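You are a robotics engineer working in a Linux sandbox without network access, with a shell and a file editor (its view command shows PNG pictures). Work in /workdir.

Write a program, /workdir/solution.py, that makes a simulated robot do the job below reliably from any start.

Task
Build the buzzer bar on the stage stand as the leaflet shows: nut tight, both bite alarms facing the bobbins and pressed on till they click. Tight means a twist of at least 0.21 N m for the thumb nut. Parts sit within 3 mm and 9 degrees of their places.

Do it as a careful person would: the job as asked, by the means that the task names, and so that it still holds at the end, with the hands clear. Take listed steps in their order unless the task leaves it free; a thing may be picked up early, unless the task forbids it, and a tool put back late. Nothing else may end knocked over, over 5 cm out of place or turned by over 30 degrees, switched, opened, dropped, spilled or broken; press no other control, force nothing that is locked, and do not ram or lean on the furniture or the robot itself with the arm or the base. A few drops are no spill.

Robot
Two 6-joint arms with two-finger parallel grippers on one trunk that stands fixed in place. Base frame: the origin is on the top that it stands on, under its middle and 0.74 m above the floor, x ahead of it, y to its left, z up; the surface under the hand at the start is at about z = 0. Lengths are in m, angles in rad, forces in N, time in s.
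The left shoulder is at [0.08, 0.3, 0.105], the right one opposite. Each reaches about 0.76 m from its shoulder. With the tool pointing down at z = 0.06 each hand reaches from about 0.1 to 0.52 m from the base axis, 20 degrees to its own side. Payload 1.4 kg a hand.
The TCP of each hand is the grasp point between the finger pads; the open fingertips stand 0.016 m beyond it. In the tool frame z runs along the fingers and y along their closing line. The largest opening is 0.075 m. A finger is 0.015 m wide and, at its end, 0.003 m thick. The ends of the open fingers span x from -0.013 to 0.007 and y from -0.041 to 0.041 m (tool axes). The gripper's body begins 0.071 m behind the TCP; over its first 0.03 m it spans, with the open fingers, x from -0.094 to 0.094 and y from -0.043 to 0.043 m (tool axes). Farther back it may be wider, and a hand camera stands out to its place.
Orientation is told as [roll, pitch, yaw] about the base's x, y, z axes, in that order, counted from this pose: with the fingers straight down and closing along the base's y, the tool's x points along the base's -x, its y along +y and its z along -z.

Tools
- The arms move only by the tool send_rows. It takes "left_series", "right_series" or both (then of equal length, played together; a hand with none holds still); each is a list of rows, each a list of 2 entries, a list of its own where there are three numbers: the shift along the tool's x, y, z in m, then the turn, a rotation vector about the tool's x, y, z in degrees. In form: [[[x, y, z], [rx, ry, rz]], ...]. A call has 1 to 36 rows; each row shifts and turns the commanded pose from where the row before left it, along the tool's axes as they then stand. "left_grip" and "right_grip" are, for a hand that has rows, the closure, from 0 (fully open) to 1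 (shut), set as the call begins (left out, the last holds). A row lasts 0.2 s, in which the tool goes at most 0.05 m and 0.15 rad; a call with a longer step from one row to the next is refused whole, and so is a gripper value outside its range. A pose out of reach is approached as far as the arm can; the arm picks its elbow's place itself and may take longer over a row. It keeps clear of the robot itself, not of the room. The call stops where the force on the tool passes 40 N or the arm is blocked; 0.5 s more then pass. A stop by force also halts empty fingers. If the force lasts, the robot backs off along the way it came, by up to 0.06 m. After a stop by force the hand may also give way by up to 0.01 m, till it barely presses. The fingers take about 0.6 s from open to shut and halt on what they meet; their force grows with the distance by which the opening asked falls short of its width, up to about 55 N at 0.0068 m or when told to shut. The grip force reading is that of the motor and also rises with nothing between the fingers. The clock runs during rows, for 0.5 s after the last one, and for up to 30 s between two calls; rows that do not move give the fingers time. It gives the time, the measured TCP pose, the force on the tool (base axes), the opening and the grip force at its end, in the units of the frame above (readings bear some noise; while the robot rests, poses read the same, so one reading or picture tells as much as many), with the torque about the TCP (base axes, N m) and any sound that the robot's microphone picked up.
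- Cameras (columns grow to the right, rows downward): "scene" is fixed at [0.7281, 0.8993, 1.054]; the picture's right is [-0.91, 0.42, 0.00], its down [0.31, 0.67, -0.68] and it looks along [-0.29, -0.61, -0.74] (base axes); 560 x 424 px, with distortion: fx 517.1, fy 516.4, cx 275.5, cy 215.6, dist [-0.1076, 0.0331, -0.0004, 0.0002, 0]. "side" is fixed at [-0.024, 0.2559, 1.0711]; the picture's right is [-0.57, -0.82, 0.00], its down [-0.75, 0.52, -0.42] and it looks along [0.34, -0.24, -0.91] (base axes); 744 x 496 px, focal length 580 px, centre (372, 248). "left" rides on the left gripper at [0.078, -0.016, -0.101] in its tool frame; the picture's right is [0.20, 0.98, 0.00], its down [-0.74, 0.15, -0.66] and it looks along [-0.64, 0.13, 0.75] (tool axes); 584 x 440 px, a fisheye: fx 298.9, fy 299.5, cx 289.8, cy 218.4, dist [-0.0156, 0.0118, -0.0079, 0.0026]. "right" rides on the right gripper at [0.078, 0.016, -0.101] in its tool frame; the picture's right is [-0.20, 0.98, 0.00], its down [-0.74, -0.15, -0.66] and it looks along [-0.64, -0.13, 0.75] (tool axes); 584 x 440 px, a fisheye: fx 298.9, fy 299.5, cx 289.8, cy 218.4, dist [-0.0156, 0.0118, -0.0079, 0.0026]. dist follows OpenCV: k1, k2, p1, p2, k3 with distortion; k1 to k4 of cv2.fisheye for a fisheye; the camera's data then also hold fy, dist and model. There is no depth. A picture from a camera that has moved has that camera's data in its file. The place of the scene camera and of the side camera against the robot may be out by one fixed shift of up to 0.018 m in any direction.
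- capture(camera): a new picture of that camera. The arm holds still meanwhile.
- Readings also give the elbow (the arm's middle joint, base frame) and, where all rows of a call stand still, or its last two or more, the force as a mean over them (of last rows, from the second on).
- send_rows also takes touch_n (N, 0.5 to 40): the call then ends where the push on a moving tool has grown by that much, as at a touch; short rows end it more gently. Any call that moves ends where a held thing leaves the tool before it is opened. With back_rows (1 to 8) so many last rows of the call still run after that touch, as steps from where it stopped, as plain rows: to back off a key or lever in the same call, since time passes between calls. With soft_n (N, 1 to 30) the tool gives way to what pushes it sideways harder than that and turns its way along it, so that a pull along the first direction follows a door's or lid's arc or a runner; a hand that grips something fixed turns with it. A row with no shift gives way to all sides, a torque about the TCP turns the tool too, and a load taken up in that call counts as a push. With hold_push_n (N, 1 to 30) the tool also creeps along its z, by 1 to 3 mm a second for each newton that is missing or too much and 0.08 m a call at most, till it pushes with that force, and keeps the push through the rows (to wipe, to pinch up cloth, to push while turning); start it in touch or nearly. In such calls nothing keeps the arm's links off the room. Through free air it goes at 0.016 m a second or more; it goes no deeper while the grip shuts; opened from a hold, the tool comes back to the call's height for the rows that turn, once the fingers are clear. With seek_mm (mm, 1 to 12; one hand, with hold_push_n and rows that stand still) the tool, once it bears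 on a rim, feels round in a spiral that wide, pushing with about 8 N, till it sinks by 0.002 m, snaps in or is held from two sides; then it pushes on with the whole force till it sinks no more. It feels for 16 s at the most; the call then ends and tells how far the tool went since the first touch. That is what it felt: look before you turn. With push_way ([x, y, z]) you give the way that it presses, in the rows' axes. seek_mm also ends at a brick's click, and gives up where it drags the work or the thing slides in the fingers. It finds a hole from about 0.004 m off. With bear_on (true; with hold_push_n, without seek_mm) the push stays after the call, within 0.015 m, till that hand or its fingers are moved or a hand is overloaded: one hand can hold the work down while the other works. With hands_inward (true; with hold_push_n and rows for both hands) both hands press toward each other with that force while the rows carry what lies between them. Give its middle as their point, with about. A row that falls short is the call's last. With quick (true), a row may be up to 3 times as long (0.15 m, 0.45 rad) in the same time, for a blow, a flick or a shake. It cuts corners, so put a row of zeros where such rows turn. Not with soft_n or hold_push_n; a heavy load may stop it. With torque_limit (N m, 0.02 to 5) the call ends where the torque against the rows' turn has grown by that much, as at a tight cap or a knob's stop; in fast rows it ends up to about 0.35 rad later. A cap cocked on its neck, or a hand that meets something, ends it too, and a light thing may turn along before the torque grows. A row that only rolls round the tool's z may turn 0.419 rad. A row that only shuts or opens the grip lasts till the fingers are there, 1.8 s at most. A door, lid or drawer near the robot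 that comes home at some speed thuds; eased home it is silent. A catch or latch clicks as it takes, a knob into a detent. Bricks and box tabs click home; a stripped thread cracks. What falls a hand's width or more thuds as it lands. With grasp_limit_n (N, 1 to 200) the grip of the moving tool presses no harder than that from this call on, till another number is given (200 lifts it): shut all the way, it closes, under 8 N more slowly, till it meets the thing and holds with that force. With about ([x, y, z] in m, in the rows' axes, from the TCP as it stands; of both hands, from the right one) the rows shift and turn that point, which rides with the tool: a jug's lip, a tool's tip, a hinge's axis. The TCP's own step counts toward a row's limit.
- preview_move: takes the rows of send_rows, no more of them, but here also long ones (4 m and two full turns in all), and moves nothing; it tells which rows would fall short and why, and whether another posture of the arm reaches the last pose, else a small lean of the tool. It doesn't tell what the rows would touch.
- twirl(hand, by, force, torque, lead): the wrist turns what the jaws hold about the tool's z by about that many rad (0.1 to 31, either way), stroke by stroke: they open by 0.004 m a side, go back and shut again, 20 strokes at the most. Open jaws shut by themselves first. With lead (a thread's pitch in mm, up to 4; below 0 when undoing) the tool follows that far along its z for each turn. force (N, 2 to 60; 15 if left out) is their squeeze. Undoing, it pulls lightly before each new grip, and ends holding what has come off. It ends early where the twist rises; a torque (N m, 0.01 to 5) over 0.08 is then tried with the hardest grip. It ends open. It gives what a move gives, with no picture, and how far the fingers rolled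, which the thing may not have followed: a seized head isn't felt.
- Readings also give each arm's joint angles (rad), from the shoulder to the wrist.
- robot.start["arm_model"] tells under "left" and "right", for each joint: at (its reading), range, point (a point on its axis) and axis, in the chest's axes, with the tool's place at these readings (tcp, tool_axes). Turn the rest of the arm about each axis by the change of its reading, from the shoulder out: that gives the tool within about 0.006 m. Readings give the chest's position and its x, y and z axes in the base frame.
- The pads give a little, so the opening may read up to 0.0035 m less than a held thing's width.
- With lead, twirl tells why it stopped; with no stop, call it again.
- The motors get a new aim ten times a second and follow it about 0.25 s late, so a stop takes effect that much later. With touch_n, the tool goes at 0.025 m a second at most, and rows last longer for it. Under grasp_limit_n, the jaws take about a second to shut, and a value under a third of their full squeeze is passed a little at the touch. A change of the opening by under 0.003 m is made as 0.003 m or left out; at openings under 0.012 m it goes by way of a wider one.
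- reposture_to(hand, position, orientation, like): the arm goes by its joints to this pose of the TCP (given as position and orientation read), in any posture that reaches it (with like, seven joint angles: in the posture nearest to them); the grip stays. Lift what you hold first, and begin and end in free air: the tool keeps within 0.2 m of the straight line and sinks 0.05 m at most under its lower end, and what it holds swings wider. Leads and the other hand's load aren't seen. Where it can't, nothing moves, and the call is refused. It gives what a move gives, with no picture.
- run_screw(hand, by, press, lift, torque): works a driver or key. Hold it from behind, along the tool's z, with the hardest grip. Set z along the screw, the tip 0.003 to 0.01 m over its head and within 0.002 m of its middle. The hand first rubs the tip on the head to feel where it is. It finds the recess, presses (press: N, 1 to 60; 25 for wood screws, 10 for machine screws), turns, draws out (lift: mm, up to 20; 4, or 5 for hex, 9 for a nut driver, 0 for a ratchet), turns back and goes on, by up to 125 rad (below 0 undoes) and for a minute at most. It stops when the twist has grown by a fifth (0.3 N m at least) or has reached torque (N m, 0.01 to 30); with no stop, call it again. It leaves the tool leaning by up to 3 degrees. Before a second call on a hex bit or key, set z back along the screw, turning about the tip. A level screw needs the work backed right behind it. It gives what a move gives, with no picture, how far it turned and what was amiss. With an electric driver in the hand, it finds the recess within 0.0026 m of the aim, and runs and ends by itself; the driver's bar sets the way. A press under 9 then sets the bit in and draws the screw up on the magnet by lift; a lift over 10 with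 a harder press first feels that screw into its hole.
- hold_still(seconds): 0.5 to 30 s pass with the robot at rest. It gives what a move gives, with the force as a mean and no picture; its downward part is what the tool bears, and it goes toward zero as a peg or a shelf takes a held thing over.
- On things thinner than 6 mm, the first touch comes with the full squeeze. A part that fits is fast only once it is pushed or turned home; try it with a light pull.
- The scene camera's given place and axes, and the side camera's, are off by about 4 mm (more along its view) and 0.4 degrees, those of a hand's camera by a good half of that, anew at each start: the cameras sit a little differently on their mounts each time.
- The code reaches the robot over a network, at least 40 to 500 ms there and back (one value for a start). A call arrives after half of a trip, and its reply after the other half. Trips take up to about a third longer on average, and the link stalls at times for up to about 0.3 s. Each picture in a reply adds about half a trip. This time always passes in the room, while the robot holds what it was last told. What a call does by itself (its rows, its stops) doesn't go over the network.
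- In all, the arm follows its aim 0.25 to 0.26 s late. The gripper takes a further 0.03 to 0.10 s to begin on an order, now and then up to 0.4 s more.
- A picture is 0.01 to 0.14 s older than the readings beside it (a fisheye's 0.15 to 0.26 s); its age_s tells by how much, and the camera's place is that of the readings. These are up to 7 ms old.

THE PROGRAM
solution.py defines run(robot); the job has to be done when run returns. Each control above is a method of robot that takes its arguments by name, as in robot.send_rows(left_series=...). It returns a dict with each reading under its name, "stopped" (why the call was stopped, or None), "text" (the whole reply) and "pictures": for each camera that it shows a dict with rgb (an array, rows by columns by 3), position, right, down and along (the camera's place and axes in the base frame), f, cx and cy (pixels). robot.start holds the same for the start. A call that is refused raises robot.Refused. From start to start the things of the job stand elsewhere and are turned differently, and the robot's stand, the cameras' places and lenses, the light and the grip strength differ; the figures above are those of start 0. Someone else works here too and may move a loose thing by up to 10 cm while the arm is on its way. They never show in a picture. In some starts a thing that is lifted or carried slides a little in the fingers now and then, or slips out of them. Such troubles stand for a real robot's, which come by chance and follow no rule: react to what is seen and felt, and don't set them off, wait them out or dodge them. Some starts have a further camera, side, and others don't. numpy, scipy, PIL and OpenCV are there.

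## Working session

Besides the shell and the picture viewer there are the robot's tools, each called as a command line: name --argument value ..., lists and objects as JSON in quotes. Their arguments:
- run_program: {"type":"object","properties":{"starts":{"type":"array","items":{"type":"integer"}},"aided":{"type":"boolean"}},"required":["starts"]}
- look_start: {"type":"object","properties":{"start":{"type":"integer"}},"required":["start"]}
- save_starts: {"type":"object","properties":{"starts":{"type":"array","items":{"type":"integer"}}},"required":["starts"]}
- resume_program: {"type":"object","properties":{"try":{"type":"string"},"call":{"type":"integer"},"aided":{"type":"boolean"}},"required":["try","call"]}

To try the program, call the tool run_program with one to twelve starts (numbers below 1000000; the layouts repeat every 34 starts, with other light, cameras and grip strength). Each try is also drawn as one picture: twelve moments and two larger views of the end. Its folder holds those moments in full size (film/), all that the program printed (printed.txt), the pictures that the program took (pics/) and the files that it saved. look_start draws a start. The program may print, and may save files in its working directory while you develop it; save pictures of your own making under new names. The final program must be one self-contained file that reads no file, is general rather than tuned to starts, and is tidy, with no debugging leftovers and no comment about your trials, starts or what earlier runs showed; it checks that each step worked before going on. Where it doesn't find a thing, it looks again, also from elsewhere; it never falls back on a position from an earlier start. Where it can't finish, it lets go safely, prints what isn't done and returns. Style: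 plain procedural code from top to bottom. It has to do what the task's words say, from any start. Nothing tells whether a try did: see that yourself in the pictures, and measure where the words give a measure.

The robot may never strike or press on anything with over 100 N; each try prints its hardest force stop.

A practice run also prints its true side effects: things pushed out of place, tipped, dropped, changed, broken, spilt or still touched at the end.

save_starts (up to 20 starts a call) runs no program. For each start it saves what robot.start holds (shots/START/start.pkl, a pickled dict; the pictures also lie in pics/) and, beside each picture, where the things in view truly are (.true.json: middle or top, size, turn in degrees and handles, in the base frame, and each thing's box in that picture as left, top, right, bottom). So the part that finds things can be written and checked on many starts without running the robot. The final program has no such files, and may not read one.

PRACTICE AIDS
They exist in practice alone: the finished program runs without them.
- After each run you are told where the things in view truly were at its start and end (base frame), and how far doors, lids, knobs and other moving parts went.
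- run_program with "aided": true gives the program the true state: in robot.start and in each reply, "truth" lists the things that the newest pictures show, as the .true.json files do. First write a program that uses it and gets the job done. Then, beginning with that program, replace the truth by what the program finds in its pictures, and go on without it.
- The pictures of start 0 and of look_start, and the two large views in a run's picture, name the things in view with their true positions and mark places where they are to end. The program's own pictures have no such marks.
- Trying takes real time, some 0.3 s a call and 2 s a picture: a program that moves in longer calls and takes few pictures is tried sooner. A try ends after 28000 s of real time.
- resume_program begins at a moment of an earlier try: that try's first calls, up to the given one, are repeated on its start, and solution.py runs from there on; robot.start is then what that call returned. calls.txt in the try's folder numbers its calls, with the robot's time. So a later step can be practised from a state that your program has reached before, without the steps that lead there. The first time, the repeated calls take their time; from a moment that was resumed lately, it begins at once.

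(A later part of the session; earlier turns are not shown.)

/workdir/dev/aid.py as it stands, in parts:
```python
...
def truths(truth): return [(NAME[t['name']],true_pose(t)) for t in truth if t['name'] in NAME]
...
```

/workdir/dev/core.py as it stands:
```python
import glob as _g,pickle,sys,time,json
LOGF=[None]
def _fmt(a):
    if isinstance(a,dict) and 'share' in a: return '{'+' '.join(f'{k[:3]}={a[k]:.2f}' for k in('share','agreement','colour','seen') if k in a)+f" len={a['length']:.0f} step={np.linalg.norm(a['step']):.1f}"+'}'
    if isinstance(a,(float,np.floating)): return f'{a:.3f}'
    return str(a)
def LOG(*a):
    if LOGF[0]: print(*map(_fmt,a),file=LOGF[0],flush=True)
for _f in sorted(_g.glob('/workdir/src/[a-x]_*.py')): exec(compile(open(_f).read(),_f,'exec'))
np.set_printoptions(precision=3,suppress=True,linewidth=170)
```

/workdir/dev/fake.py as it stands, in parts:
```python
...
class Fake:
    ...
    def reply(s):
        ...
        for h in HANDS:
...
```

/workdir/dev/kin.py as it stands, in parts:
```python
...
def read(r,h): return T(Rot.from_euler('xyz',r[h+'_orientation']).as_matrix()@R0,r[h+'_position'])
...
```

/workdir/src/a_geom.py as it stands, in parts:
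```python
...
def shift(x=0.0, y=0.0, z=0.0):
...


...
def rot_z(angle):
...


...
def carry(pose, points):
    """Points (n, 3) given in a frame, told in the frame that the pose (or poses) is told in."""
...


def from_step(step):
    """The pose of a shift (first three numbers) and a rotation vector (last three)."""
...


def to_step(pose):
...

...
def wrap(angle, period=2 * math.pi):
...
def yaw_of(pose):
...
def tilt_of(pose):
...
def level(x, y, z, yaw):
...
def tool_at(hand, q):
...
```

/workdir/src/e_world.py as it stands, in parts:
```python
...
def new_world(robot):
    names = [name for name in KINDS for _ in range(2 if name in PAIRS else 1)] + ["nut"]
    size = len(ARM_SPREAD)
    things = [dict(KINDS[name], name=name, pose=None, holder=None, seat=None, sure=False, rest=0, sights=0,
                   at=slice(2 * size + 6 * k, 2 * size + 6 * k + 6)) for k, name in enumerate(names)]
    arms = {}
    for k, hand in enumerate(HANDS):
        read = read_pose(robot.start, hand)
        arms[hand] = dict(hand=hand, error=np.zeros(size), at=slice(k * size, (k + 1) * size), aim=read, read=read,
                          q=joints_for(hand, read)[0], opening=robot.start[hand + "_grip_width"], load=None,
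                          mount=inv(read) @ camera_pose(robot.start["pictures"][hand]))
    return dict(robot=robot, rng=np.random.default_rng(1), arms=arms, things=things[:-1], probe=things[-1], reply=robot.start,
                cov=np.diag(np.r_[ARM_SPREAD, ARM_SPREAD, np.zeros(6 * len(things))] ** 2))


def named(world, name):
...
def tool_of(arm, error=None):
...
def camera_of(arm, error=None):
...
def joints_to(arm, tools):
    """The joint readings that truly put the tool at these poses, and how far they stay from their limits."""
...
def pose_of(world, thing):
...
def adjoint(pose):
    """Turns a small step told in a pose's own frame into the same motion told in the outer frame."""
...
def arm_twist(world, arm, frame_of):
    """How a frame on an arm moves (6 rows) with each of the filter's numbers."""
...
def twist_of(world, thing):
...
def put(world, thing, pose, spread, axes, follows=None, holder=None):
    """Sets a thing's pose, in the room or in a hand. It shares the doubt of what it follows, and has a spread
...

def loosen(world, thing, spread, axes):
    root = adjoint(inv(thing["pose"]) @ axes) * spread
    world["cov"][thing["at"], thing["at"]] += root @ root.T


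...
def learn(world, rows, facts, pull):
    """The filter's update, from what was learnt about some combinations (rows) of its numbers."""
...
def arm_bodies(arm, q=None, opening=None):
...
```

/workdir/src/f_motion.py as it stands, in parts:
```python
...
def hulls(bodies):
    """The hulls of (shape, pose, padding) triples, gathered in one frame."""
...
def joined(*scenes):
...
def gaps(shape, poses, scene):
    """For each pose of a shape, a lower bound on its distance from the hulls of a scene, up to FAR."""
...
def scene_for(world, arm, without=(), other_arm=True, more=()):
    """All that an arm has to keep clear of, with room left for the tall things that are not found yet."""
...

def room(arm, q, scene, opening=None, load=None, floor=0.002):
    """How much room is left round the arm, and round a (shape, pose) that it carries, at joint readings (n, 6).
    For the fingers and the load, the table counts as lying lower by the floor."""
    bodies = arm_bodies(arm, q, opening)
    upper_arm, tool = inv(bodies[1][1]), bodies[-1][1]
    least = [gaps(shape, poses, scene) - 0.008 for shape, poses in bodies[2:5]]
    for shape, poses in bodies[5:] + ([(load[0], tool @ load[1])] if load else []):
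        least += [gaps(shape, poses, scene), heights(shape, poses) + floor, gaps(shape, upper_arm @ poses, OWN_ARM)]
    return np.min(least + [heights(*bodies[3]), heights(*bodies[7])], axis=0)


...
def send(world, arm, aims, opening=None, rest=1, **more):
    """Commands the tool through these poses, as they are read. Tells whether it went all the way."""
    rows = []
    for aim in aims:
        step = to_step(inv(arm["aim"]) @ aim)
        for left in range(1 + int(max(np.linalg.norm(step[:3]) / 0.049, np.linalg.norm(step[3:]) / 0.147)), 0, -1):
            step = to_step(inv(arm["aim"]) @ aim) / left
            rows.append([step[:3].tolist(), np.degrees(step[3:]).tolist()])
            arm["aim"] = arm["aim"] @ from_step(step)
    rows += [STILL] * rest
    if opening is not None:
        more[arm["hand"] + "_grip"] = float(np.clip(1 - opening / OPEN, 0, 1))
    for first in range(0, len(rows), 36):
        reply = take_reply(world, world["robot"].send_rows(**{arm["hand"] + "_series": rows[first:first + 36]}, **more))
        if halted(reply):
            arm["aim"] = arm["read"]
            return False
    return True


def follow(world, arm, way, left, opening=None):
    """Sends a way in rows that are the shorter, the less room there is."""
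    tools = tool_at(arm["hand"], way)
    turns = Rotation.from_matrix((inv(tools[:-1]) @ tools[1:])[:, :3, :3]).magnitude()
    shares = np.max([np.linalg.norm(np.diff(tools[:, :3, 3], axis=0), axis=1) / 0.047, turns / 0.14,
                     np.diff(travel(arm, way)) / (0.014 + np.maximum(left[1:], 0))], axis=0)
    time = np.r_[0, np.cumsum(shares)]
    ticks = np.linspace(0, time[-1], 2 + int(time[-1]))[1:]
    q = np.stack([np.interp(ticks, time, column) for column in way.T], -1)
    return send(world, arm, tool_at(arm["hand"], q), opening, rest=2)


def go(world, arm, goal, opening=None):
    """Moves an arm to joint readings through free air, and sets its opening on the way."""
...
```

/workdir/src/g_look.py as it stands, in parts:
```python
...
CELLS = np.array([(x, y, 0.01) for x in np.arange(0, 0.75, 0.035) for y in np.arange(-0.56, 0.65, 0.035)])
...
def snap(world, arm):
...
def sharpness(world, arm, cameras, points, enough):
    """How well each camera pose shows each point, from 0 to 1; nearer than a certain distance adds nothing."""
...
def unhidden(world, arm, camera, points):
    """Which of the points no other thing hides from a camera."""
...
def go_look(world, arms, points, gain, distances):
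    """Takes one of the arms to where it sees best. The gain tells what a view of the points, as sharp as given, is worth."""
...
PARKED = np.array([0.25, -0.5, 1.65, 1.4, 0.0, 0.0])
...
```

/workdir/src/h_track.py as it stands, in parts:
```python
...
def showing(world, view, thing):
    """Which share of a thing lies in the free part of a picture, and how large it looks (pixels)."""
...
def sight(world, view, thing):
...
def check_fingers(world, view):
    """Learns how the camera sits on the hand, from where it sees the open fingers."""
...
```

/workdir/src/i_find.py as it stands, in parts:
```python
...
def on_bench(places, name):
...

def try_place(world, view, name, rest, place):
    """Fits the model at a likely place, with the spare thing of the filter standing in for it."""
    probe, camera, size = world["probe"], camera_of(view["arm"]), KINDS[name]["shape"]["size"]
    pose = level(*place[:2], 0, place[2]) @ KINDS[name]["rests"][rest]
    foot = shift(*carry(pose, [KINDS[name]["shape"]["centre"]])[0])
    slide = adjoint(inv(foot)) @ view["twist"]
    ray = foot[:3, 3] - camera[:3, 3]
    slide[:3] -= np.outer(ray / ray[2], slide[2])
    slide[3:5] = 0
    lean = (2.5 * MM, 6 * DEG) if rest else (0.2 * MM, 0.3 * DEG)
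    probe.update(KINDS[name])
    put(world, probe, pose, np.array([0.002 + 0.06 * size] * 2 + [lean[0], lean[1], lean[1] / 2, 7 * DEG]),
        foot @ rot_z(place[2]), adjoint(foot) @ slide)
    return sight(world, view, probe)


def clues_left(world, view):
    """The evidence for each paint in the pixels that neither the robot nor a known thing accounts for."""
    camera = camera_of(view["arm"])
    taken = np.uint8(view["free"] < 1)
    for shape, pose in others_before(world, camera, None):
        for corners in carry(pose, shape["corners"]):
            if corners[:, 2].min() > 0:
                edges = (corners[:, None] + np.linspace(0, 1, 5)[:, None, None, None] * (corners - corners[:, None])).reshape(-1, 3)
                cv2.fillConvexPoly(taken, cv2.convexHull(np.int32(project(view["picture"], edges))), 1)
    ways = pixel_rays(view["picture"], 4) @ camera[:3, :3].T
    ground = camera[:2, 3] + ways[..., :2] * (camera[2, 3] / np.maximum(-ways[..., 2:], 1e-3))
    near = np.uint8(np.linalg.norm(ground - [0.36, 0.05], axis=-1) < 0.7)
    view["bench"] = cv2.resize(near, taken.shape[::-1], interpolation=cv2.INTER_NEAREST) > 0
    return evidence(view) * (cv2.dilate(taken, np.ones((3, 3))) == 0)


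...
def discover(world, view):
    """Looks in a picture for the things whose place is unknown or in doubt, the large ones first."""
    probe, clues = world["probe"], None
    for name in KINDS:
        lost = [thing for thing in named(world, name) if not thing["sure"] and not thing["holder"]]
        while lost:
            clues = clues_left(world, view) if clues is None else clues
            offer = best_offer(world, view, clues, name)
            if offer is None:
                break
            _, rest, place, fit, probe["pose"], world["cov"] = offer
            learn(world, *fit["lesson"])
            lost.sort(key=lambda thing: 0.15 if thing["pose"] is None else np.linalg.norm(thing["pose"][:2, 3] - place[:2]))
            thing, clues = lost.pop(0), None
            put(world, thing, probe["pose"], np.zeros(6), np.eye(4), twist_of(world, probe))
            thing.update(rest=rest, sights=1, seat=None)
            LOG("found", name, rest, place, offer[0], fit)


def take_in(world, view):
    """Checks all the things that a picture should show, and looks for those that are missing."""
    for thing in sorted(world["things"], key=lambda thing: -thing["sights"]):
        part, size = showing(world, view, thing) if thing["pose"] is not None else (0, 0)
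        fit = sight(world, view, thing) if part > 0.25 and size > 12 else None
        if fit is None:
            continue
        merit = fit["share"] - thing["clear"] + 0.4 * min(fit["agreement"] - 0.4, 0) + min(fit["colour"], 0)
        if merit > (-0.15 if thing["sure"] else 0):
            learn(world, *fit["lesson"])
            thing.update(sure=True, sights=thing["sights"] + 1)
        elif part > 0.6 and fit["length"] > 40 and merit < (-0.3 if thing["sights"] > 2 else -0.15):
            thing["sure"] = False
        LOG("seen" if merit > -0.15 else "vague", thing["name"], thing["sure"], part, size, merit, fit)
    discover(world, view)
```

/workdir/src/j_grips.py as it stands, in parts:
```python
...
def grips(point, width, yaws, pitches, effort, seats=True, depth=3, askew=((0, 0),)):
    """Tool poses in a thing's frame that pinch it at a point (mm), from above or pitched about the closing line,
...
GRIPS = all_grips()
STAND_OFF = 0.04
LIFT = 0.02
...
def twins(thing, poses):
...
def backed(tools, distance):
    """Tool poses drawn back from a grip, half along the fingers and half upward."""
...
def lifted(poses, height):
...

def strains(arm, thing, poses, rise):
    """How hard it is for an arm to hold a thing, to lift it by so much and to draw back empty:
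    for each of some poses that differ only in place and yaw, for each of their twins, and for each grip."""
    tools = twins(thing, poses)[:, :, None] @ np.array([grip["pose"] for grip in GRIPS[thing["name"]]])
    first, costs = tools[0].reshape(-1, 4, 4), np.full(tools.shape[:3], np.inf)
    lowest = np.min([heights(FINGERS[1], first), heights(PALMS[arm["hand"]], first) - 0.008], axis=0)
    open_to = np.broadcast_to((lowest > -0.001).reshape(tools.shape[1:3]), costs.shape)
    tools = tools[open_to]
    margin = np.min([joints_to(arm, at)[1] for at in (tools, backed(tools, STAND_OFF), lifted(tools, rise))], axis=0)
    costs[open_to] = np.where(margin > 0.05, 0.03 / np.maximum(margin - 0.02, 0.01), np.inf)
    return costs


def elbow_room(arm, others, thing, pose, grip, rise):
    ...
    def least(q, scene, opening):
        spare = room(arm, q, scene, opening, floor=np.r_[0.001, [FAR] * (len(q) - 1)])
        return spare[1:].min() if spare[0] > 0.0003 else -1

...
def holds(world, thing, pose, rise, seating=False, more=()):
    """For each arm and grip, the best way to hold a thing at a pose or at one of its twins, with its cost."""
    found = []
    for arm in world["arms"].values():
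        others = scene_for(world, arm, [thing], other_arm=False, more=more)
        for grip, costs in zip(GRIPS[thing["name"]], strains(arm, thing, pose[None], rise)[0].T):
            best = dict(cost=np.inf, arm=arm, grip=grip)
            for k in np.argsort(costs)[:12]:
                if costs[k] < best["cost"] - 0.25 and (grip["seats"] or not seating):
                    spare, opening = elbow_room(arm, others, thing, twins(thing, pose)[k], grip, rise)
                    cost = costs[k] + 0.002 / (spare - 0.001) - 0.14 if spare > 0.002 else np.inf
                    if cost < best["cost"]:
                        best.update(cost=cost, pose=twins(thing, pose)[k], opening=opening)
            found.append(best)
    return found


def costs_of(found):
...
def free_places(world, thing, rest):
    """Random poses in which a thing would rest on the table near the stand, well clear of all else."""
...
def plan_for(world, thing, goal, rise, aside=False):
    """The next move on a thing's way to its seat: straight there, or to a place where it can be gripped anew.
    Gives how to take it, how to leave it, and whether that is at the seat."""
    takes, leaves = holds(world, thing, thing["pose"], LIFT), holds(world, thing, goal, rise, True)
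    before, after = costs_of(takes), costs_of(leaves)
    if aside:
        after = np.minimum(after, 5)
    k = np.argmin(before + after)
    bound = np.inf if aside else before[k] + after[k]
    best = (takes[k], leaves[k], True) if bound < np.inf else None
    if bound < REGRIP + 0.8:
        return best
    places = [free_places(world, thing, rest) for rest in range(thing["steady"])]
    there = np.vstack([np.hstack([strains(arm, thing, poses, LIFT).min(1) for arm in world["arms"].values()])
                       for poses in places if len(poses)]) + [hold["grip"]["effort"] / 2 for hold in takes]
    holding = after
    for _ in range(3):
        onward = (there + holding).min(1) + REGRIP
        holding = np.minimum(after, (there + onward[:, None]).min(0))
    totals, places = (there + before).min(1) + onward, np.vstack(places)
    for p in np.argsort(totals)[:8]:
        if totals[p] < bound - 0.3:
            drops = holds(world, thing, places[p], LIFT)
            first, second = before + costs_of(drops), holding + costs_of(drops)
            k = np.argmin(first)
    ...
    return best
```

View /workdir/pics/a.png

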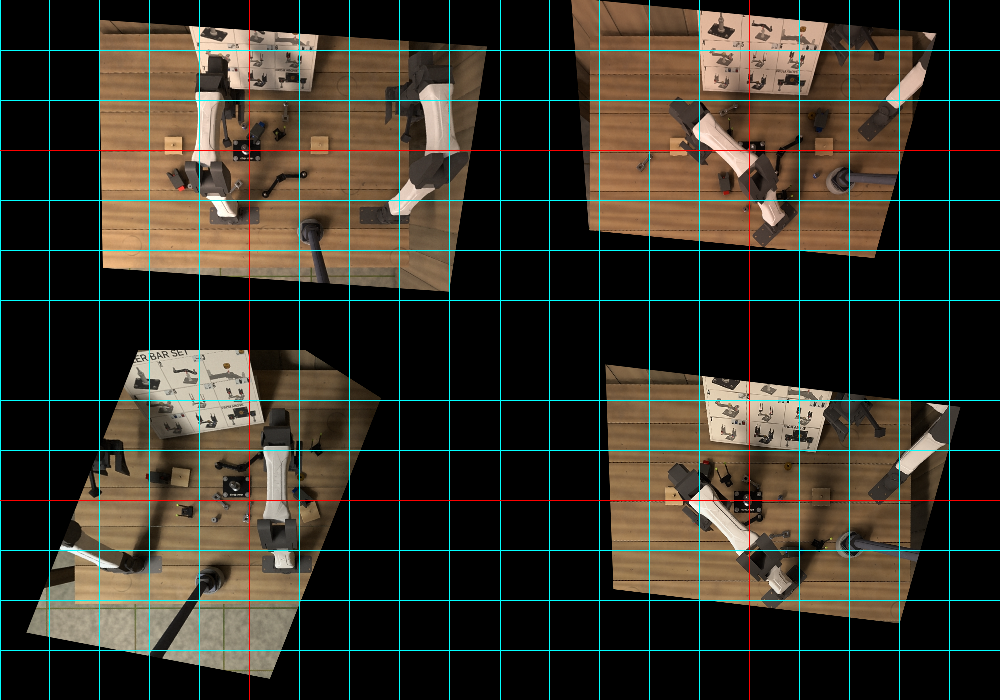

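```bash
cd /workdir; python - <<'E'
p='/workdir/src/j_grips.py'; s=open(p).read()
s=s.replace("def strains(arm, thing, poses, rise):","def strains(arm, thing, choice, poses, rise):").replace("and for each grip.\"\"\"","and for each of a choice of grips.\"\"\"")
s=s.replace('''np.array([grip["pose"] for grip in GRIPS[thing["name"]]])''','''np.array([grip["pose"] for grip in choice])''')
s=s.replace('''    """For each arm and grip, the best way to hold a thing at a pose or at one of its twins, with its cost."""
    found = []
    for arm in world["arms"].values():
        others = scene_for(world, arm, [thing], other_arm=False, more=more)
        for grip, costs in zip(GRIPS[thing["name"]], strains(arm, thing, pose[None], rise)[0].T):''','''    """For each arm and grip, or for those that hold it now, the best way to hold a thing at a pose or at one of its twins."""
    found, arms, choice = [], list(world["arms"].values()), GRIPS[thing["name"]]
    if thing["holder"]:
        arms = [world["arms"][thing["holder"]]]
        choice = [dict(arms[0]["grip"], pose=inv(thing["pose"]), effort=0)]
    for arm in arms:
        others = scene_for(world, arm, [thing], other_arm=False, more=more)
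        for grip, costs in zip(choice, strains(arm, thing, choice, pose[None], rise)[0].T):''')
s=s.replace("strains(arm, thing, poses, LIFT).min(1)","strains(arm, thing, GRIPS[thing[\"name\"]], poses, LIFT).min(1)")
s=s.replace("if spare[0] > 0.0003 else -1","if spare[0] > (-0.002 if thing[\"holder\"] else 0.0003) else -1")
open(p,'w').write(s)

p='/workdir/src/e_world.py'; s=open(p).read()
s=s.replace("rest=0, sights=0,","sights=0, last=0,").replace("load=None,\n","load=None,\n                          offset=np.zeros(6), checks=0,")
s=s.replace("checks=0,                          mount","checks=0, mount")
s=s.replace("reply=robot.start,\n","reply=robot.start,\n                looks=0, ").replace("looks=0,                 cov","looks=0, cov")
s=s.replace('''def loosen(world, thing, spread, axes):
    root = adjoint(inv(thing["pose"]) @ axes) * spread
''','''def loosen(world, thing, spread, axes):
    root = adjoint(inv(thing["pose"]) @ axes) * spread
    root[5] *= thing["turns"] < 8
''')
open(p,'w').write(s)

p='/workdir/src/i_find.py'; s=open(p).read()
a=s.index('def try_place(');b=s.index('def clues_left')
s=s[:a]+'''def lay(world, thing, rest, place, twist, eye, spread):
    """Sets a thing on the table at a place (x, y, yaw). It shares the doubt of a frame, as seen from an eye."""
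    pose = level(*place[:2], 0, place[2]) @ thing["rests"][rest]
    foot = shift(*carry(pose, [thing["shape"]["centre"]])[0])
    slide = adjoint(inv(foot)) @ twist
    ray = foot[:3, 3] - eye
    slide[:3] -= np.outer(ray / ray[2], slide[2])
    slide[3:5] = 0
    lean = (2.5 * MM, 6 * DEG) if rest else (0.2 * MM, 0.3 * DEG)
    put(world, thing, pose, np.array([spread, spread, lean[0], lean[1], lean[1] / 2, 7 * DEG]), foot @ rot_z(place[2]),
        adjoint(foot) @ slide)


def try_place(world, view, name, rest, place):
    """Fits the model at a likely place, with the spare thing of the filter standing in for it."""
    probe = world["probe"]
    probe.update(KINDS[name])
    lay(world, probe, rest, place, view["twist"], camera_of(view["arm"])[:3, 3], 0.002 + 0.06 * probe["shape"]["size"])
    return sight(world, view, probe)


'''+s[b:]
s=s.replace("thing.update(rest=rest, sights=1, seat=None)","thing.update(sights=worth_of(fit), last=world[\"looks\"])")
a=s.index('def take_in(')
s=s[:a]+'''def worth_of(fit):
    """How much a sight counts toward being certain of a thing."""
    return fit["seen"] * min(1.0, (0.28 / np.linalg.norm(fit["pose"][:3, 3])) ** 2)


def merit_of(thing, fit):
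    """Above zero for a clear sight, far below where the thing is not there."""
    return fit["share"] - thing["clear"] + 0.4 * min(fit["agreement"] - 0.4, 0) + min(fit["colour"], 0)


def follow_thing(world, view, thing):
    """Checks a thing in a picture that should show it. One that has shifted a little is given more play."""
    part, size = showing(world, view, thing)
    fit = sight(world, view, thing) if part > 0.15 and size > 12 else None
    if fit is None:
        return
    fixed = thing["name"] in ("leaflet", "stand") and thing["sights"] > 3
    if thing["sure"] and not fixed and part > 0.4 and (merit_of(thing, fit) < -0.12 or np.linalg.norm(fit["step"]) > 4.5):
        cov = world["cov"].copy()
        loosen(world, thing, *play_of(thing, 2.5))
        wider = sight(world, view, thing)
        if wider and merit_of(thing, wider) > max(merit_of(thing, fit) + 0.05 * (np.linalg.norm(fit["step"]) < 4.5), -0.1):
            LOG("   shifted", thing["name"], fit)
            fit = wider
        else:
            world["cov"] = cov
    merit = merit_of(thing, fit)
    if merit > (-0.15 if thing["sure"] else 0) and (part > 0.25 or thing["sights"] > 2):
        learn(world, *fit["lesson"])
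        thing.update(sure=True, sights=thing["sights"] + worth_of(fit), last=world["looks"])
    elif part > 0.6 and fit["seen"] > 0.6 and fit["length"] > 40 and merit < (-0.3 if thing["sights"] > 2 else -0.15):
        thing["sure"] = bool(fixed or thing["holder"] or thing["seat"])
    LOG("   seen" if merit > -0.15 else "   vague", thing["name"], thing["sure"], part, size, merit, fit)


def play_of(thing, scale):
    """How far, along and about which axes, a thing can shift where it is: in the fingers, on a post or on the table."""
    if thing["holder"]:
        return scale * np.r_[np.array([1.5, 0.2, 1.5]) * MM, np.array([0.6, 4, 0.6]) * DEG], shift(0, 0, 0.008)
    if thing["seat"]:
        return scale * np.r_[np.array([0.15, 0.15, 0.15]) * MM, np.array([0.3, 0.3, 1]) * DEG], thing["pose"]
    return scale * np.r_[np.array([1.5, 1.5, 0.05]) * MM, np.array([0.1, 0.1, 3]) * DEG], shift(*thing["pose"][:3, 3])


def look(world, arm):
    """Takes a picture, checks all the things that it should show, and looks in it for those that are missing."""
    view = snap(world, arm)
    world["looks"] += 1
    LOG("look", world["looks"], arm["hand"])
    if arm["opening"] > OPEN - 0.001 and arm["checks"] < 5:
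        check_fingers(world, view)
        arm["checks"] += 1
    for thing in sorted(world["things"], key=lambda thing: -thing["sights"]):
        if thing["pose"] is not None:
            follow_thing(world, view, thing)
    discover(world, view)
    LOGVIEW(world, view)


def just_seen(world, thing):
    return thing["last"] == world["looks"]


def chances(world, missing):
    """For each cell of the table, how likely it is that one of the missing things lies there."""
    stand, leaflet = named(world, "stand")[0], named(world, "leaflet")[0]
    odds = 1.0 * (np.linalg.norm(CELLS[:, :2] - [0.34, 0.06], axis=1) < 0.45)
    if leaflet["sure"]:
        x, y, _ = carry(inv(leaflet["pose"]), CELLS).T
        across, depth = (0.48, 0.62) if stand["sure"] else (0.35, 0.5)
        x = x - (inv(leaflet["pose"]) @ stand["pose"])[0, 3] if stand["sure"] else x
        odds = np.exp(-(x / across) ** 4 - (y / depth) ** 8) * ((y < -0.11) | ((y < 0) & (np.abs(x) > 0.22)))
    odds = odds * on_bench(CELLS, "stand")
    return sum(odds if thing["pose"] is None else
               0.1 * odds + 3 * np.exp(-(np.linalg.norm(CELLS[:, :2] - thing["pose"][:2, 3], axis=1) / 0.12) ** 4) for thing in missing)


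def survey(world, wanted, views):
    """Looks from place after place till the wanted things are found and each is seen well. Tells whether they are."""
    seen, arms = np.zeros(len(CELLS)), [arm for arm in world["arms"].values() if not arm["load"]]
    for count in range(views):
        missing = [thing for thing in wanted if not thing["sure"]]
        vague = [thing for thing in wanted if thing["sure"] and thing["sights"] < 1.5 and thing["name"] != "leaflet"]
        distances = (0.27, 0.4) if count < 9 and any(thing["pose"] is None for thing in missing) else (0.2, 0.3)
        if missing and not (vague and count > 6 and count % 3 == 0):
            odds = chances(world, missing)
            arm = go_look(world, arms, CELLS, lambda sharp: np.maximum(sharp - seen, 0) * odds, distances)
        elif vague:
            middles = np.array([carry(thing["pose"], [thing["shape"]["centre"]])[0] for thing in vague])
            arm = go_look(world, arms, middles, lambda sharp: sharp ** 2, (0.22, 0.3))
        else:
            break
        if arm:
            look(world, arm)
            camera = camera_of(arm)
            sharp = sharpness(world, arm, camera[None], CELLS, distances[0])[0] * unhidden(world, arm, camera, CELLS)
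            seen = 0.95 * (seen + (1 - seen) * sharp)
    return all(thing["sure"] for thing in wanted)
'''
open(p,'w').write(s)

p='/workdir/src/f_motion.py'; s=open(p).read()
s=s.replace('''    return send(world, arm, tool_at(arm["hand"], q), opening, rest=2)''','''    arm["offset"] = np.zeros(6)
    return send(world, arm, tool_at(arm["hand"], q), opening, rest=2)''')
s=s.replace('''            arm["aim"] = arm["read"]
''','''            arm.update(aim=arm["read"], offset=np.zeros(6))
            LOG("HALT", reply["text"])
''')
s+='''

def glide(world, arm, tool, trim=0.0, pace=0.005, rest=1, **more):
    """Moves the tool straight to a true pose. The trim is the share of the present gap between command and reading
    that the command makes up for from now on."""
    arm["offset"] = arm["offset"] + trim * (to_step(inv(arm["read"]) @ arm["aim"]) - arm["offset"])
    q = np.clip(joints_to(arm, tool)[0], JOINT_LOW + 0.005, JOINT_HIGH - 0.005)
    step = to_step(inv(arm["aim"]) @ tool_at(arm["hand"], q) @ from_step(arm["offset"]))
    count = 1 + int(max(np.linalg.norm(step[:3]), 0.06 * np.linalg.norm(step[3:])) / pace)
    return send(world, arm, [arm["aim"] @ from_step(step * (k + 1) / count) for k in range(count)], rest=rest, **more)
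'''
open(p,'w').write(s)

p='/workdir/src/g_look.py'; s=open(p).read()
s+='''

def make_way(world, arm, tools):
    """Parks the other arm where it leaves room for this one at some tool poses."""
    other = next(other for other in world["arms"].values() if other is not arm)
    bodies = [(shape, pose, 0.0) for q in joints_to(arm, np.array(tools))[0] for shape, pose in arm_bodies(arm, q)]
    spots = np.array([np.r_[swing * SIDE[other["hand"]], PARKED[1:]] for swing in (0.7, 1.1, 0.3, 1.5, -0.1, -0.5)])
    spare = room(other, spots, joined(scene_for(world, other, other_arm=False), hulls(bodies)))
    for k in np.argsort(-np.round(spare, 2), kind="stable")[:3]:
        if np.abs(spots[k] - other["q"]).max() < 0.06 or go(world, other, spots[k]):
            return True
    return False
'''
open(p,'w').write(s)
E
cat > src/l_work.py <<'E'


# ---------------------------------------------------------------- picking up and putting down

SQUEEZE = 35


def rename_twin(world, thing, pose):
    """Takes a twin of a thing's pose as its pose."""
    put(world, thing, pose, np.zeros(6), pose, twist_of(world, thing))


def aim_error(arm, tool):
    step = to_step(inv(tool_of(arm)) @ tool)
    return np.linalg.norm(step[:3]) + 0.03 * np.linalg.norm(step[3:])


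def attach(world, arm, thing, grip):
    """Notes that a thing is in a hand, where the closing fingers have centred it and, as far as they can, squared it."""
    tool = tool_of(arm)
    follows = adjoint(inv(tool)) @ (twist_of(world, thing) - arm_twist(world, arm, tool_of))
    off = to_step(inv(tool) @ thing["pose"] @ grip["pose"]) * [1, 0, 1, 0, 1, 0]
    spread = np.r_[np.array([0.8, 0.4, 0.6]) * MM, np.array([1.0, 1.5, 1.5]) * DEG] + grip["askew"] * np.array([0.005] * 3 + [0.6, 0.2, 0.6])
    put(world, thing, from_step(off) @ inv(grip["pose"]), spread, shift(0, 0, 0.008), follows, arm["hand"])
    arm.update(load=thing, grip=grip, held=arm["opening"])


def lose(world, arm):
    """Notes that the thing in a hand has left it for somewhere below."""
    thing = arm["load"]
    pose = pose_of(world, thing)
    put(world, thing, level(*pose[:2, 3], 0, yaw_of(pose)), np.r_[[0.005] * 2, 0.0002, 0.005, 0.005, 0.2], shift(*pose[:2, 3]))
    thing.update(sure=False, sights=0)
    arm["load"] = None
    LOG("LOST", thing["name"])


def holding(world, arm):
    if arm["load"] and arm["opening"] < 0.6 * arm["held"]:
        lose(world, arm)
    return arm["load"] is not None


def look_at_load(world, arm, play=1.0):
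    """Looks how a thing sits in the hand, where it may have slid. Tells whether it was seen there."""
    thing = arm["load"]
    if not holding(world, arm):
        return False
    loosen(world, thing, *play_of(thing, play))
    look(world, arm)
    return just_seen(world, thing)


def pick_up(world, thing, hold):
    """Takes a thing from the table, checking its place on the way. Tells whether it is lifted in the hand."""
    arm, grip = hold["arm"], hold["grip"]
    rename_twin(world, thing, hold["pose"])
    planned = thing["pose"] @ grip["pose"]
    LOG("PICK", thing["name"], arm["hand"], hold["cost"], hold["opening"], grip["askew"], to_step(grip["pose"]), planned[:3, 3])
    if not go(world, arm, joints_to(arm, backed(planned, STAND_OFF))[0], min(hold["opening"], OPEN)):
        return False
    for distance in (0.016, 0.006):
        look(world, arm)
        tool = thing["pose"] @ grip["pose"]
        change = to_step(inv(planned) @ tool)
        if not just_seen(world, thing):
            thing.update(sights=min(thing["sights"], 1))
        if not just_seen(world, thing) or np.linalg.norm(change[:3]) > 0.008 or np.linalg.norm(change[3:]) > 0.2:
            LOG("pick: not there", change)
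            return False
        if not glide(world, arm, backed(tool, distance), 1.0, 0.008):
            return False
    for trim in (0.8, 0.6, 0.6):
        if trim == 0.8 or aim_error(arm, tool) > 0.0012:
            glide(world, arm, tool, trim)
    LOG("at grip", to_step(inv(tool) @ tool_of(arm)) * 1000, world["reply"][arm["hand"] + "_ft_force"])
    if aim_error(arm, tool) < 0.004:
        send(world, arm, [], 0.0, grasp_limit_n=SQUEEZE)
        LOG("closed", arm["opening"] * 1000, grip["width"] * 1000, world["reply"][arm["hand"] + "_finger_force"])
        if -0.0045 - 0.02 * grip["askew"] < arm["opening"] - grip["width"] < 0.004 + 0.02 * grip["askew"] and arm["opening"] > 0.001:
            attach(world, arm, thing, grip)
            look(world, arm)
            glide(world, arm, lifted(tool, LIFT))
            return holding(world, arm)
    let_go(world, arm, hold["opening"])
    loosen(world, thing, *play_of(thing, 3))
    return False


def let_go(world, arm, opening):
    """Opens a hand and draws it back."""
    tool = tool_of(arm)
    send(world, arm, [], min(opening, OPEN))
    arm["load"] = None
    return glide(world, arm, backed(tool, STAND_OFF), pace=0.008, rest=2)


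def anywhere(world, arm):
    """A way to leave the thing in a hand on the table, as near as can be."""
    thing = arm["load"]
    places = np.vstack([free_places(world, thing, rest) for rest in range(thing["steady"])])
    now = pose_of(world, thing)
    turn = np.array([np.linalg.norm(to_step(inv(now) @ place)[3:]) for place in places])
    for k in np.argsort(np.linalg.norm(places[:, :2, 3] - now[:2, 3], axis=1) + 0.1 * turn)[:150]:
        hold = holds(world, thing, places[k], LIFT)[0]
        if hold["cost"] < 0.6:
            return hold
    return None


def put_down(world, arm, place=None):
    """Sets the thing in a hand on the table, at a given pose if it can. Tells whether the hand is empty."""
    thing = arm["load"]
    for attempt in range(4):
        hold = holds(world, thing, place, LIFT)[0] if place is not None and not attempt else None
        hold = hold if hold and hold["cost"] < np.inf else anywhere(world, arm)
        LOG("PUT", thing["name"], hold and hold["pose"][:3, 3])
        if hold and go(world, arm, joints_to(arm, lifted(hold["pose"], LIFT) @ inv(thing["pose"]))[0]):
            look_at_load(world, arm)
        elif holding(world, arm):
            continue
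        if not holding(world, arm):
            return True
        tool = hold["pose"] @ inv(thing["pose"])
        if joints_to(arm, tool)[1] > 0 and glide(world, arm, lifted(tool, 0.006), 1.0):
            glide(world, arm, lifted(tool, -0.0015), 0.8, 0.003)
            if not holding(world, arm):
                return True
            pose = pose_of(world, thing)
            rest = np.argmax([rest[2, :3] @ hold["pose"][2, :3] for rest in thing["rests"][:thing["steady"]]])
            flat = pose @ inv(thing["rests"][rest])
            LOG("down", to_step(inv(hold["pose"]) @ pose) * 1000, world["reply"][arm["hand"] + "_ft_force"])
            lay(world, thing, rest, [*flat[:2, 3], yaw_of(flat)], twist_of(world, thing), pose[:3, 3] + UP, 0.002)
            let_go(world, arm, hold["opening"])
            look(world, arm)
            thing["sights"] = thing["sights"] if just_seen(world, thing) else 0
            return True
    return False


# ---------------------------------------------------------------- fitting a part on its post

def seat_of(world, step):
    return step["on"]["pose"] @ shift(*step["at"])


def off_seat(world, step, thing):
    """The shift and turn from a part's seat to the part."""
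    return to_step(inv(seat_of(world, step)) @ pose_of(world, thing))


def tool_over(world, step, thing, height, wiggle=np.zeros(6)):
    return seat_of(world, step) @ shift(0, 0, height) @ from_step(wiggle) @ inv(thing["pose"])


def line_up(world, arm, step):
    """Brings the hole of the part in a hand just over the end of its post."""
    thing, top = arm["load"], step["top"]
    for height, play in ((0.007, 1.0), (0.003, 0.3)):
        if not look_at_load(world, arm, play) or not glide(world, arm, tool_over(world, step, thing, top + height), 1.0, rest=2):
            return False
        LOG("lined", off_seat(world, step, thing) * 1000)
    if not look_at_load(world, arm, 0.1):
        return False
    for _ in range(5):
        glide(world, arm, tool_over(world, step, thing, top + 0.0015), 0.6)
        off = off_seat(world, step, thing)
        LOG("lined", off * 1000)
        if np.hypot(*off[:2]) < 0.0007:
            break
    return True


def lower(world, arm, step, heights, most):
    """Lowers a part through heights over its seat till it lags by the most allowed. Tells how high it got."""
    thing = arm["load"]
    for height in heights:
        moved_on = glide(world, arm, tool_over(world, step, thing, height), pace=0.0025, rest=0)
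        if not holding(world, arm):
            return np.inf
        off = off_seat(world, step, thing)
        LOG("lower", height * 1000, off * 1000, world["reply"][arm["hand"] + "_ft_force"], world["reply"].get("sound"))
        if not moved_on or off[2] - height > most:
            break
    return off[2]


def slide_on(world, arm, step):
    """Slides the part in a hand down its post, and wiggles it where it sticks. Tells how high over its seat it ends."""
    thing, height = arm["load"], step["top"] + 0.0015
    for attempt in range(3):
        height = lower(world, arm, step, np.r_[np.arange(height - 0.005, 0.001, -0.004), -0.001], 0.003)
        if height < step["stop"] + 0.0015 or height == np.inf:
            break
        for a in np.arange(9) * math.pi / 4:
            wiggle = np.r_[math.cos(a) * 0.001, math.sin(a) * 0.001, 0, 0, 0, math.sin(2 * a) * 0.035] * (1 + attempt / 2) * (a < 6)
            glide(world, arm, tool_over(world, step, thing, height - 0.003, wiggle), rest=0)
            if not holding(world, arm):
                return np.inf
            LOG("wiggle", off_seat(world, step, thing) * 1000, world["reply"][arm["hand"] + "_ft_force"])
            if off_seat(world, step, thing)[2] < height - 0.002:
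                break
        height = off_seat(world, step, thing)[2]
    return height


def note_seated(world, step, thing):
    spread = np.r_[np.array([0.3, 0.3, 0.4]) * MM, np.array([0.7, 0.7, 2.0]) * DEG]
    put(world, thing, seat_of(world, step), spread, seat_of(world, step), twist_of(world, step["on"]))
    thing["seat"] = step


def fit_on(world, arm, step):
    """Puts the part in a hand on its post and lets go. Tells whether it got there; if not, the hand may still hold it."""
    thing = arm["load"]
    hold = holds(world, thing, seat_of(world, step), step["top"] + HOVER)[0]
    LOG("FIT", thing["name"], hold["cost"])
    if hold["cost"] == np.inf:
        return False
    twin = inv(hold["pose"]) @ seat_of(world, step)
    follows = adjoint(inv(tool_of(arm))) @ (twist_of(world, thing) - arm_twist(world, arm, tool_of))
    put(world, thing, thing["pose"] @ twin, np.zeros(6), np.eye(4), follows, arm["hand"])
    for part in world["things"]:
        if part["seat"]:
            loosen(world, part, *play_of(part, 0.5))
    if not go(world, arm, joints_to(arm, tool_over(world, step, thing, step["top"] + HOVER))[0]):
        return False
    for attempt in range(3):
        if not line_up(world, arm, step):
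            return False
        MARK(world, "lined")
        if thing["name"] == "nut":
            return run_nut(world, arm, step, hold["opening"])
        height = slide_on(world, arm, step)
        if height < step["stop"] + 0.002 and (not step["stop"] or press_home(world, arm, step)):
            note_seated(world, step, thing)
            let_go(world, arm, hold["opening"])
            look(world, arm)
            return True
        if not holding(world, arm):
            return False
        glide(world, arm, tool_over(world, step, thing, step["top"] + HOVER), rest=2)
    return False


def press_home(world, arm, step):
    thing = arm["load"]
    for depth in np.arange(0.002, 0.016, 0.0025):
        glide(world, arm, tool_over(world, step, thing, -depth), rest=2)
        LOG("press", depth, off_seat(world, step, thing) * 1000, world["reply"]["text"].split("chest axes")[-1], world["reply"][arm["hand"] + "_ft_force"])
        if "click" in world["reply"]["text"]:
            break
    glide(world, arm, tool_over(world, step, thing, 0))
    return True


def run_nut(world, arm, step, opening):
    thing = arm["load"]
    lower(world, arm, step, np.arange(step["top"] - 0.003, -0.002, -0.003), 0.003)
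    MARK(world, "nut on")
    note_seated(world, step, thing)
    let_go(world, arm, opening)
    look(world, arm)
    return True


# ---------------------------------------------------------------- the job

def loose_parts(world):
    return [thing for thing in world["things"] if thing["name"] in GRIPS and not thing["seat"] and not thing["holder"]]


def carry_out(world, thing, plan, step):
    """Does one planned move. Tells whether it seated the part."""
    take, leave, seating = plan
    arm = take["arm"]
    make_way(world, arm, [hold["pose"] @ hold["grip"]["pose"] for hold in (take, leave)])
    if pick_up(world, thing, take) and seating and fit_on(world, arm, step):
        return True
    if holding(world, arm):
        put_down(world, arm, None if seating else leave["pose"])
    return False


def move_aside(world, thing, steps):
    step = next(step for step in steps if step["part"] is thing)
    for _ in range(3):
        if not survey(world, [thing], 20):
            return False
        before = thing["pose"][:2, 3]
        plan = plan_for(world, thing, step["nominal"], step["top"] + HOVER, aside=True)
        if plan is None:
            return False
        carry_out(world, thing, plan, step)
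        if np.linalg.norm(thing["pose"][:2, 3] - plan[1]["pose"][:2, 3]) < 0.02:
            return True
    return False


def unblock(world, thing, step, steps):
    """Moves aside the loose part that is most in the way of taking a thing or of seating it."""
    stuck = np.isinf(costs_of(holds(world, thing, thing["pose"], LIFT)).min())
    pose, rise = (thing["pose"], LIFT) if stuck else (step["nominal"], step["top"] + HOVER)
    offers = []
    for other in loose_parts(world):
        if other is not thing and other["pose"] is not None and np.linalg.norm(other["pose"][:2, 3] - pose[:2, 3]) < 0.22:
            apart = np.linalg.norm(other["pose"][:2, 3] - pose[:2, 3])
            without = dict(world, things=[t for t in world["things"] if t is not other])
            offers.append((min(costs_of(holds(without, thing, pose, rise, not stuck)).min(), 5) + apart, other))
    return any(move_aside(world, other, steps) for _, other in sorted(offers, key=lambda offer: offer[0])[:2])


def assign_parts(world):
    """The leaflet's steps with the parts that they take, of a pair each to the nearer side."""
    stand, leaflet = named(world, "stand")[0], named(world, "leaflet")[0]
    if (inv(stand["pose"]) @ leaflet["pose"])[1, 3] < 0:
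        rename_twin(world, stand, stand["pose"] @ rot_z(math.pi))
    steps = []
    for name, on, at, top in STEPS:
        free = [thing for thing in named(world, name) if not any(thing is step["part"] for step in steps)]
        part = min(free, key=lambda thing: 0 if thing["pose"] is None else (inv(stand["pose"]) @ thing["pose"])[0, 3])
        at = np.array(at) * MM
        steps.append(dict(part=part, on=stand if on is None else steps[on]["part"], at=at, top=top * MM,
                          stop=0.004 * ("alarm" in name), nominal=(stand["pose"] if on is None else steps[on]["nominal"]) @ shift(*at)))
    return steps


def clear_site(world, steps):
    """Moves aside the parts that the growing set would hem in, or that would be in the way of its building."""
    for number, step in enumerate(steps[1:], 1):
        thing = step["part"]
        built = [(earlier["part"]["shape"], earlier["nominal"], 0.0) for earlier in steps[:number]]
        if thing["sure"] and np.linalg.norm(thing["pose"][:2, 3] - steps[0]["nominal"][:2, 3]) < 0.25:
            now, later = (costs_of(holds(world, thing, thing["pose"], LIFT, more=more)).min() for more in ((), built))
            in_way = gaps(thing["shape"], thing["pose"][None], hulls(built))[0] < 0.012
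            LOG("site", thing["name"], now, later, in_way)
            if (in_way or later > min(now + 0.7, 3)) and not move_aside(world, thing, steps):
                unblock(world, thing, step, steps)
                move_aside(world, thing, steps)


def do_step(world, step, steps):
    thing = step["part"]
    for _ in range(10):
        if not survey(world, [thing], 30):
            return False
        plan = plan_for(world, thing, seat_of(world, step), step["top"] + HOVER)
        if plan is None:
            LOG("no plan", thing["name"])
            if not unblock(world, thing, step, steps):
                return False
        elif carry_out(world, thing, plan, step):
            return True
        if thing["holder"]:
            return False
    return False


def get_ready(world):
    for arm in world["arms"].values():
        rise(world, arm)
    for arm in world["arms"].values():
        look(world, arm)
    survey(world, world["things"], 12)
    return survey(world, [thing for thing in world["things"] if thing["name"] != "peg block"], 30)
E
cat >> dev/core.py <<'E'
def LOGVIEW(world,view): pass
def MARK(world,name): pass
E
cat > dev/harness.py <<'E'
# dev only: logging, checkpoints, comparison with the truth
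import sys,os; sys.path.insert(0,'/workdir/dev')
import core
from core import *
from aid import truths
class Counted:
    def __init__(s,robot,n=0): s.r=robot; s.n=n; s.start=robot.start; s.Refused=robot.Refused; s.truth=None
    def __getattr__(s,k):
        f=getattr(s.r,k)
        def g(**a):
            s.n+=1; r=f(**a); s.truth=r.get('truth'); return r
        return g
LAST={}
def logview(world,view):
    arm=view['arm']; C=camera_of(arm); os.makedirs('views',exist_ok=True); R=world['robot']
    S=[(t['name'],pose_of(world,t),t['sure'],t['last']==world['looks']) for t in world['things'] if t['pose'] is not None]
    pic=dict(view['picture']); pic['rgb']=cv2.imencode('.png',pic['rgb'])[1]
    pickle.dump(dict(pic=pic,C=C,things=S,truth=R.truth,n=R.n,t=world['reply'].get('t'),hand=arm['hand'],tool=tool_of(arm),opening=arm['opening']),open(f"views/{world['looks']:03d}.pkl",'wb'))
    if R.truth and arm['load']:
        t=arm['load']; T=truths(R.truth); P=pose_of(world,t)
        ref=[x for x in named(world,'bar') if x is not t and x['seat']]
        c=[Q for n,Q in T if n==t['name']]
        if c:
            mid=[t['shape']['centre']]; Q=min(c,key=lambda Q:np.linalg.norm(Q[:3,3]-P[:3,3])); d=carry(P,mid)[0]-carry(Q,mid)[0]
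            B=[Q for n,Q in T if n=='bar']; m=[KINDS['bar']['shape']['centre']]
            e=d-(carry(ref[0]['pose'],m)[0]-carry(B[0],m)[0]) if ref and B else d*np.nan
            LOG('   TRUTH',t['name'],'abs',d*1e3,'rel',e*1e3,'tilt',round(tilt_of(P)/DEG,1),round(tilt_of(Q)/DEG,1),'dyaw',round(wrap(yaw_of(P)-yaw_of(Q))/DEG,1))
def mark(world,name):
    R=world['robot']; os.makedirs('marks',exist_ok=True); LOG('MARK',name,R.n,world['reply'].get('t'))
    strip=lambda t:{k:t.pop(k) for k in list(t) if k in('shape','rests') or isinstance(k,tuple)}
    kept=[strip(t) for t in world['things']+[world['probe']]]
    pickle.dump(dict(world,robot=None,reply={k:v for k,v in world['reply'].items() if k!='pictures'}),open(f'marks/{R.n}.pkl','wb'))
    for t,k in zip(world['things']+[world['probe']],kept): t.update(k)
core.LOGVIEW=logview; core.MARK=mark
def begin(robot):
    LOGF[0]=open('log.txt','w'); return new_world(Counted(robot))
def load(robot,folder,n):
    LOGF[0]=open('log.txt','w'); world=pickle.load(open(f'/workdir/runs/{folder}/marks/{n}.pkl','rb')); world['robot']=Counted(robot,n)
    for t in world['things']+[world['probe']]: t.update(KINDS[t['name']])
    return world
def job(world,upto=99):
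    if 'steps' not in world:
        LOG('READY',get_ready(world)); world['steps']=assign_parts(world); mark(world,'ready')
    if not world.get('cleared'):
        clear_site(world,world['steps']); world['cleared']=True
    for k,step in enumerate(world['steps'][:upto]):
        if step['part']['seat']: continue
        mark(world,f'step {k} {step["part"]["name"]}')
        if not do_step(world,step,world['steps']): print('failed',k); LOG('FAILED',k); return
    mark(world,'end')
E
cat > solution.py <<'E'
import sys; sys.path.insert(0,'/workdir/dev')
from harness import *
def run(robot):
    job(begin(robot),2)
E
cd dev; python -c "import harness"
```

```text
(no output)
```

run_program --starts '[0]' --aided true

```text
start 0: the program ran to its end; ended at 176 s after 110 calls; force stops 0; side effects: none; picture: runs/009_start0/film.png
truly, at the start (base frame, m): buzzer bar middle [0.167, 0.053, 0.022], turned 3.0 degrees; bobbin arm middle [0.501, 0.375, 0.014], turned 7.0 degrees; snag ears middle [0.338, 0.198, 0.06], turned 47.0 degrees; red bobbin middle [0.495, 0.116, 0.014], turned -162.0 degrees; bobbin arm middle [0.193, -0.104, 0.014], turned -167.0 degrees; snag ears middle [0.269, -0.192, 0.06], turned 121.0 degrees; blue bobbin middle [0.435, 0.01, 0.014], turned 64.0 degrees; thumb nut middle [0.36, -0.207, 0.006], turned -91.0 degrees; red bite alarm middle [0.204, 0.213, 0.016], turned -63.0 degrees; blue bite alarm middle [0.447, -0.116, 0.016], turned -9.0 degrees; peg block middle [0.39, -0.29, 0.012], turned -90.0 degrees; peg block middle [0.39, 0.29, 0.012], turned -90.0 degrees; leaflet middle [0.695, -0.126, 0.133], turned -88.0 degrees
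truly, at the end (base frame, m): buzzer bar middle [0.353, 0.0, 0.084], turned -90.0 degrees; bobbin arm middle [0.501, 0.375, 0.014], turned 7.0 degrees; snag ears middle [0.338, 0.198, 0.06], turned 47.0 degrees; red bobbin middle [0.495, 0.116, 0.014], turned -162.0 degrees; bobbin arm middle [0.193, -0.104, 0.014], turned -167.0 degrees; snag ears middle [0.269, -0.192, 0.06], turned 121.0 degrees; blue bobbin middle [0.435, 0.01, 0.014], turned 64.0 degrees; thumb nut middle [0.37, 0.0, 0.09], turned -120.0 degrees; red bite alarm middle [0.204, 0.213, 0.016], turned -63.0 degrees; blue bite alarm middle [0.447, -0.116, 0.016], turned -9.0 degrees; peg block middle [0.39, -0.29, 0.012], turned -90.0 degrees; peg block middle [0.39, 0.29, 0.012], turned -90.0 degrees; leaflet middle [0.695, -0.126, 0.133], turned -88.0 degrees
```

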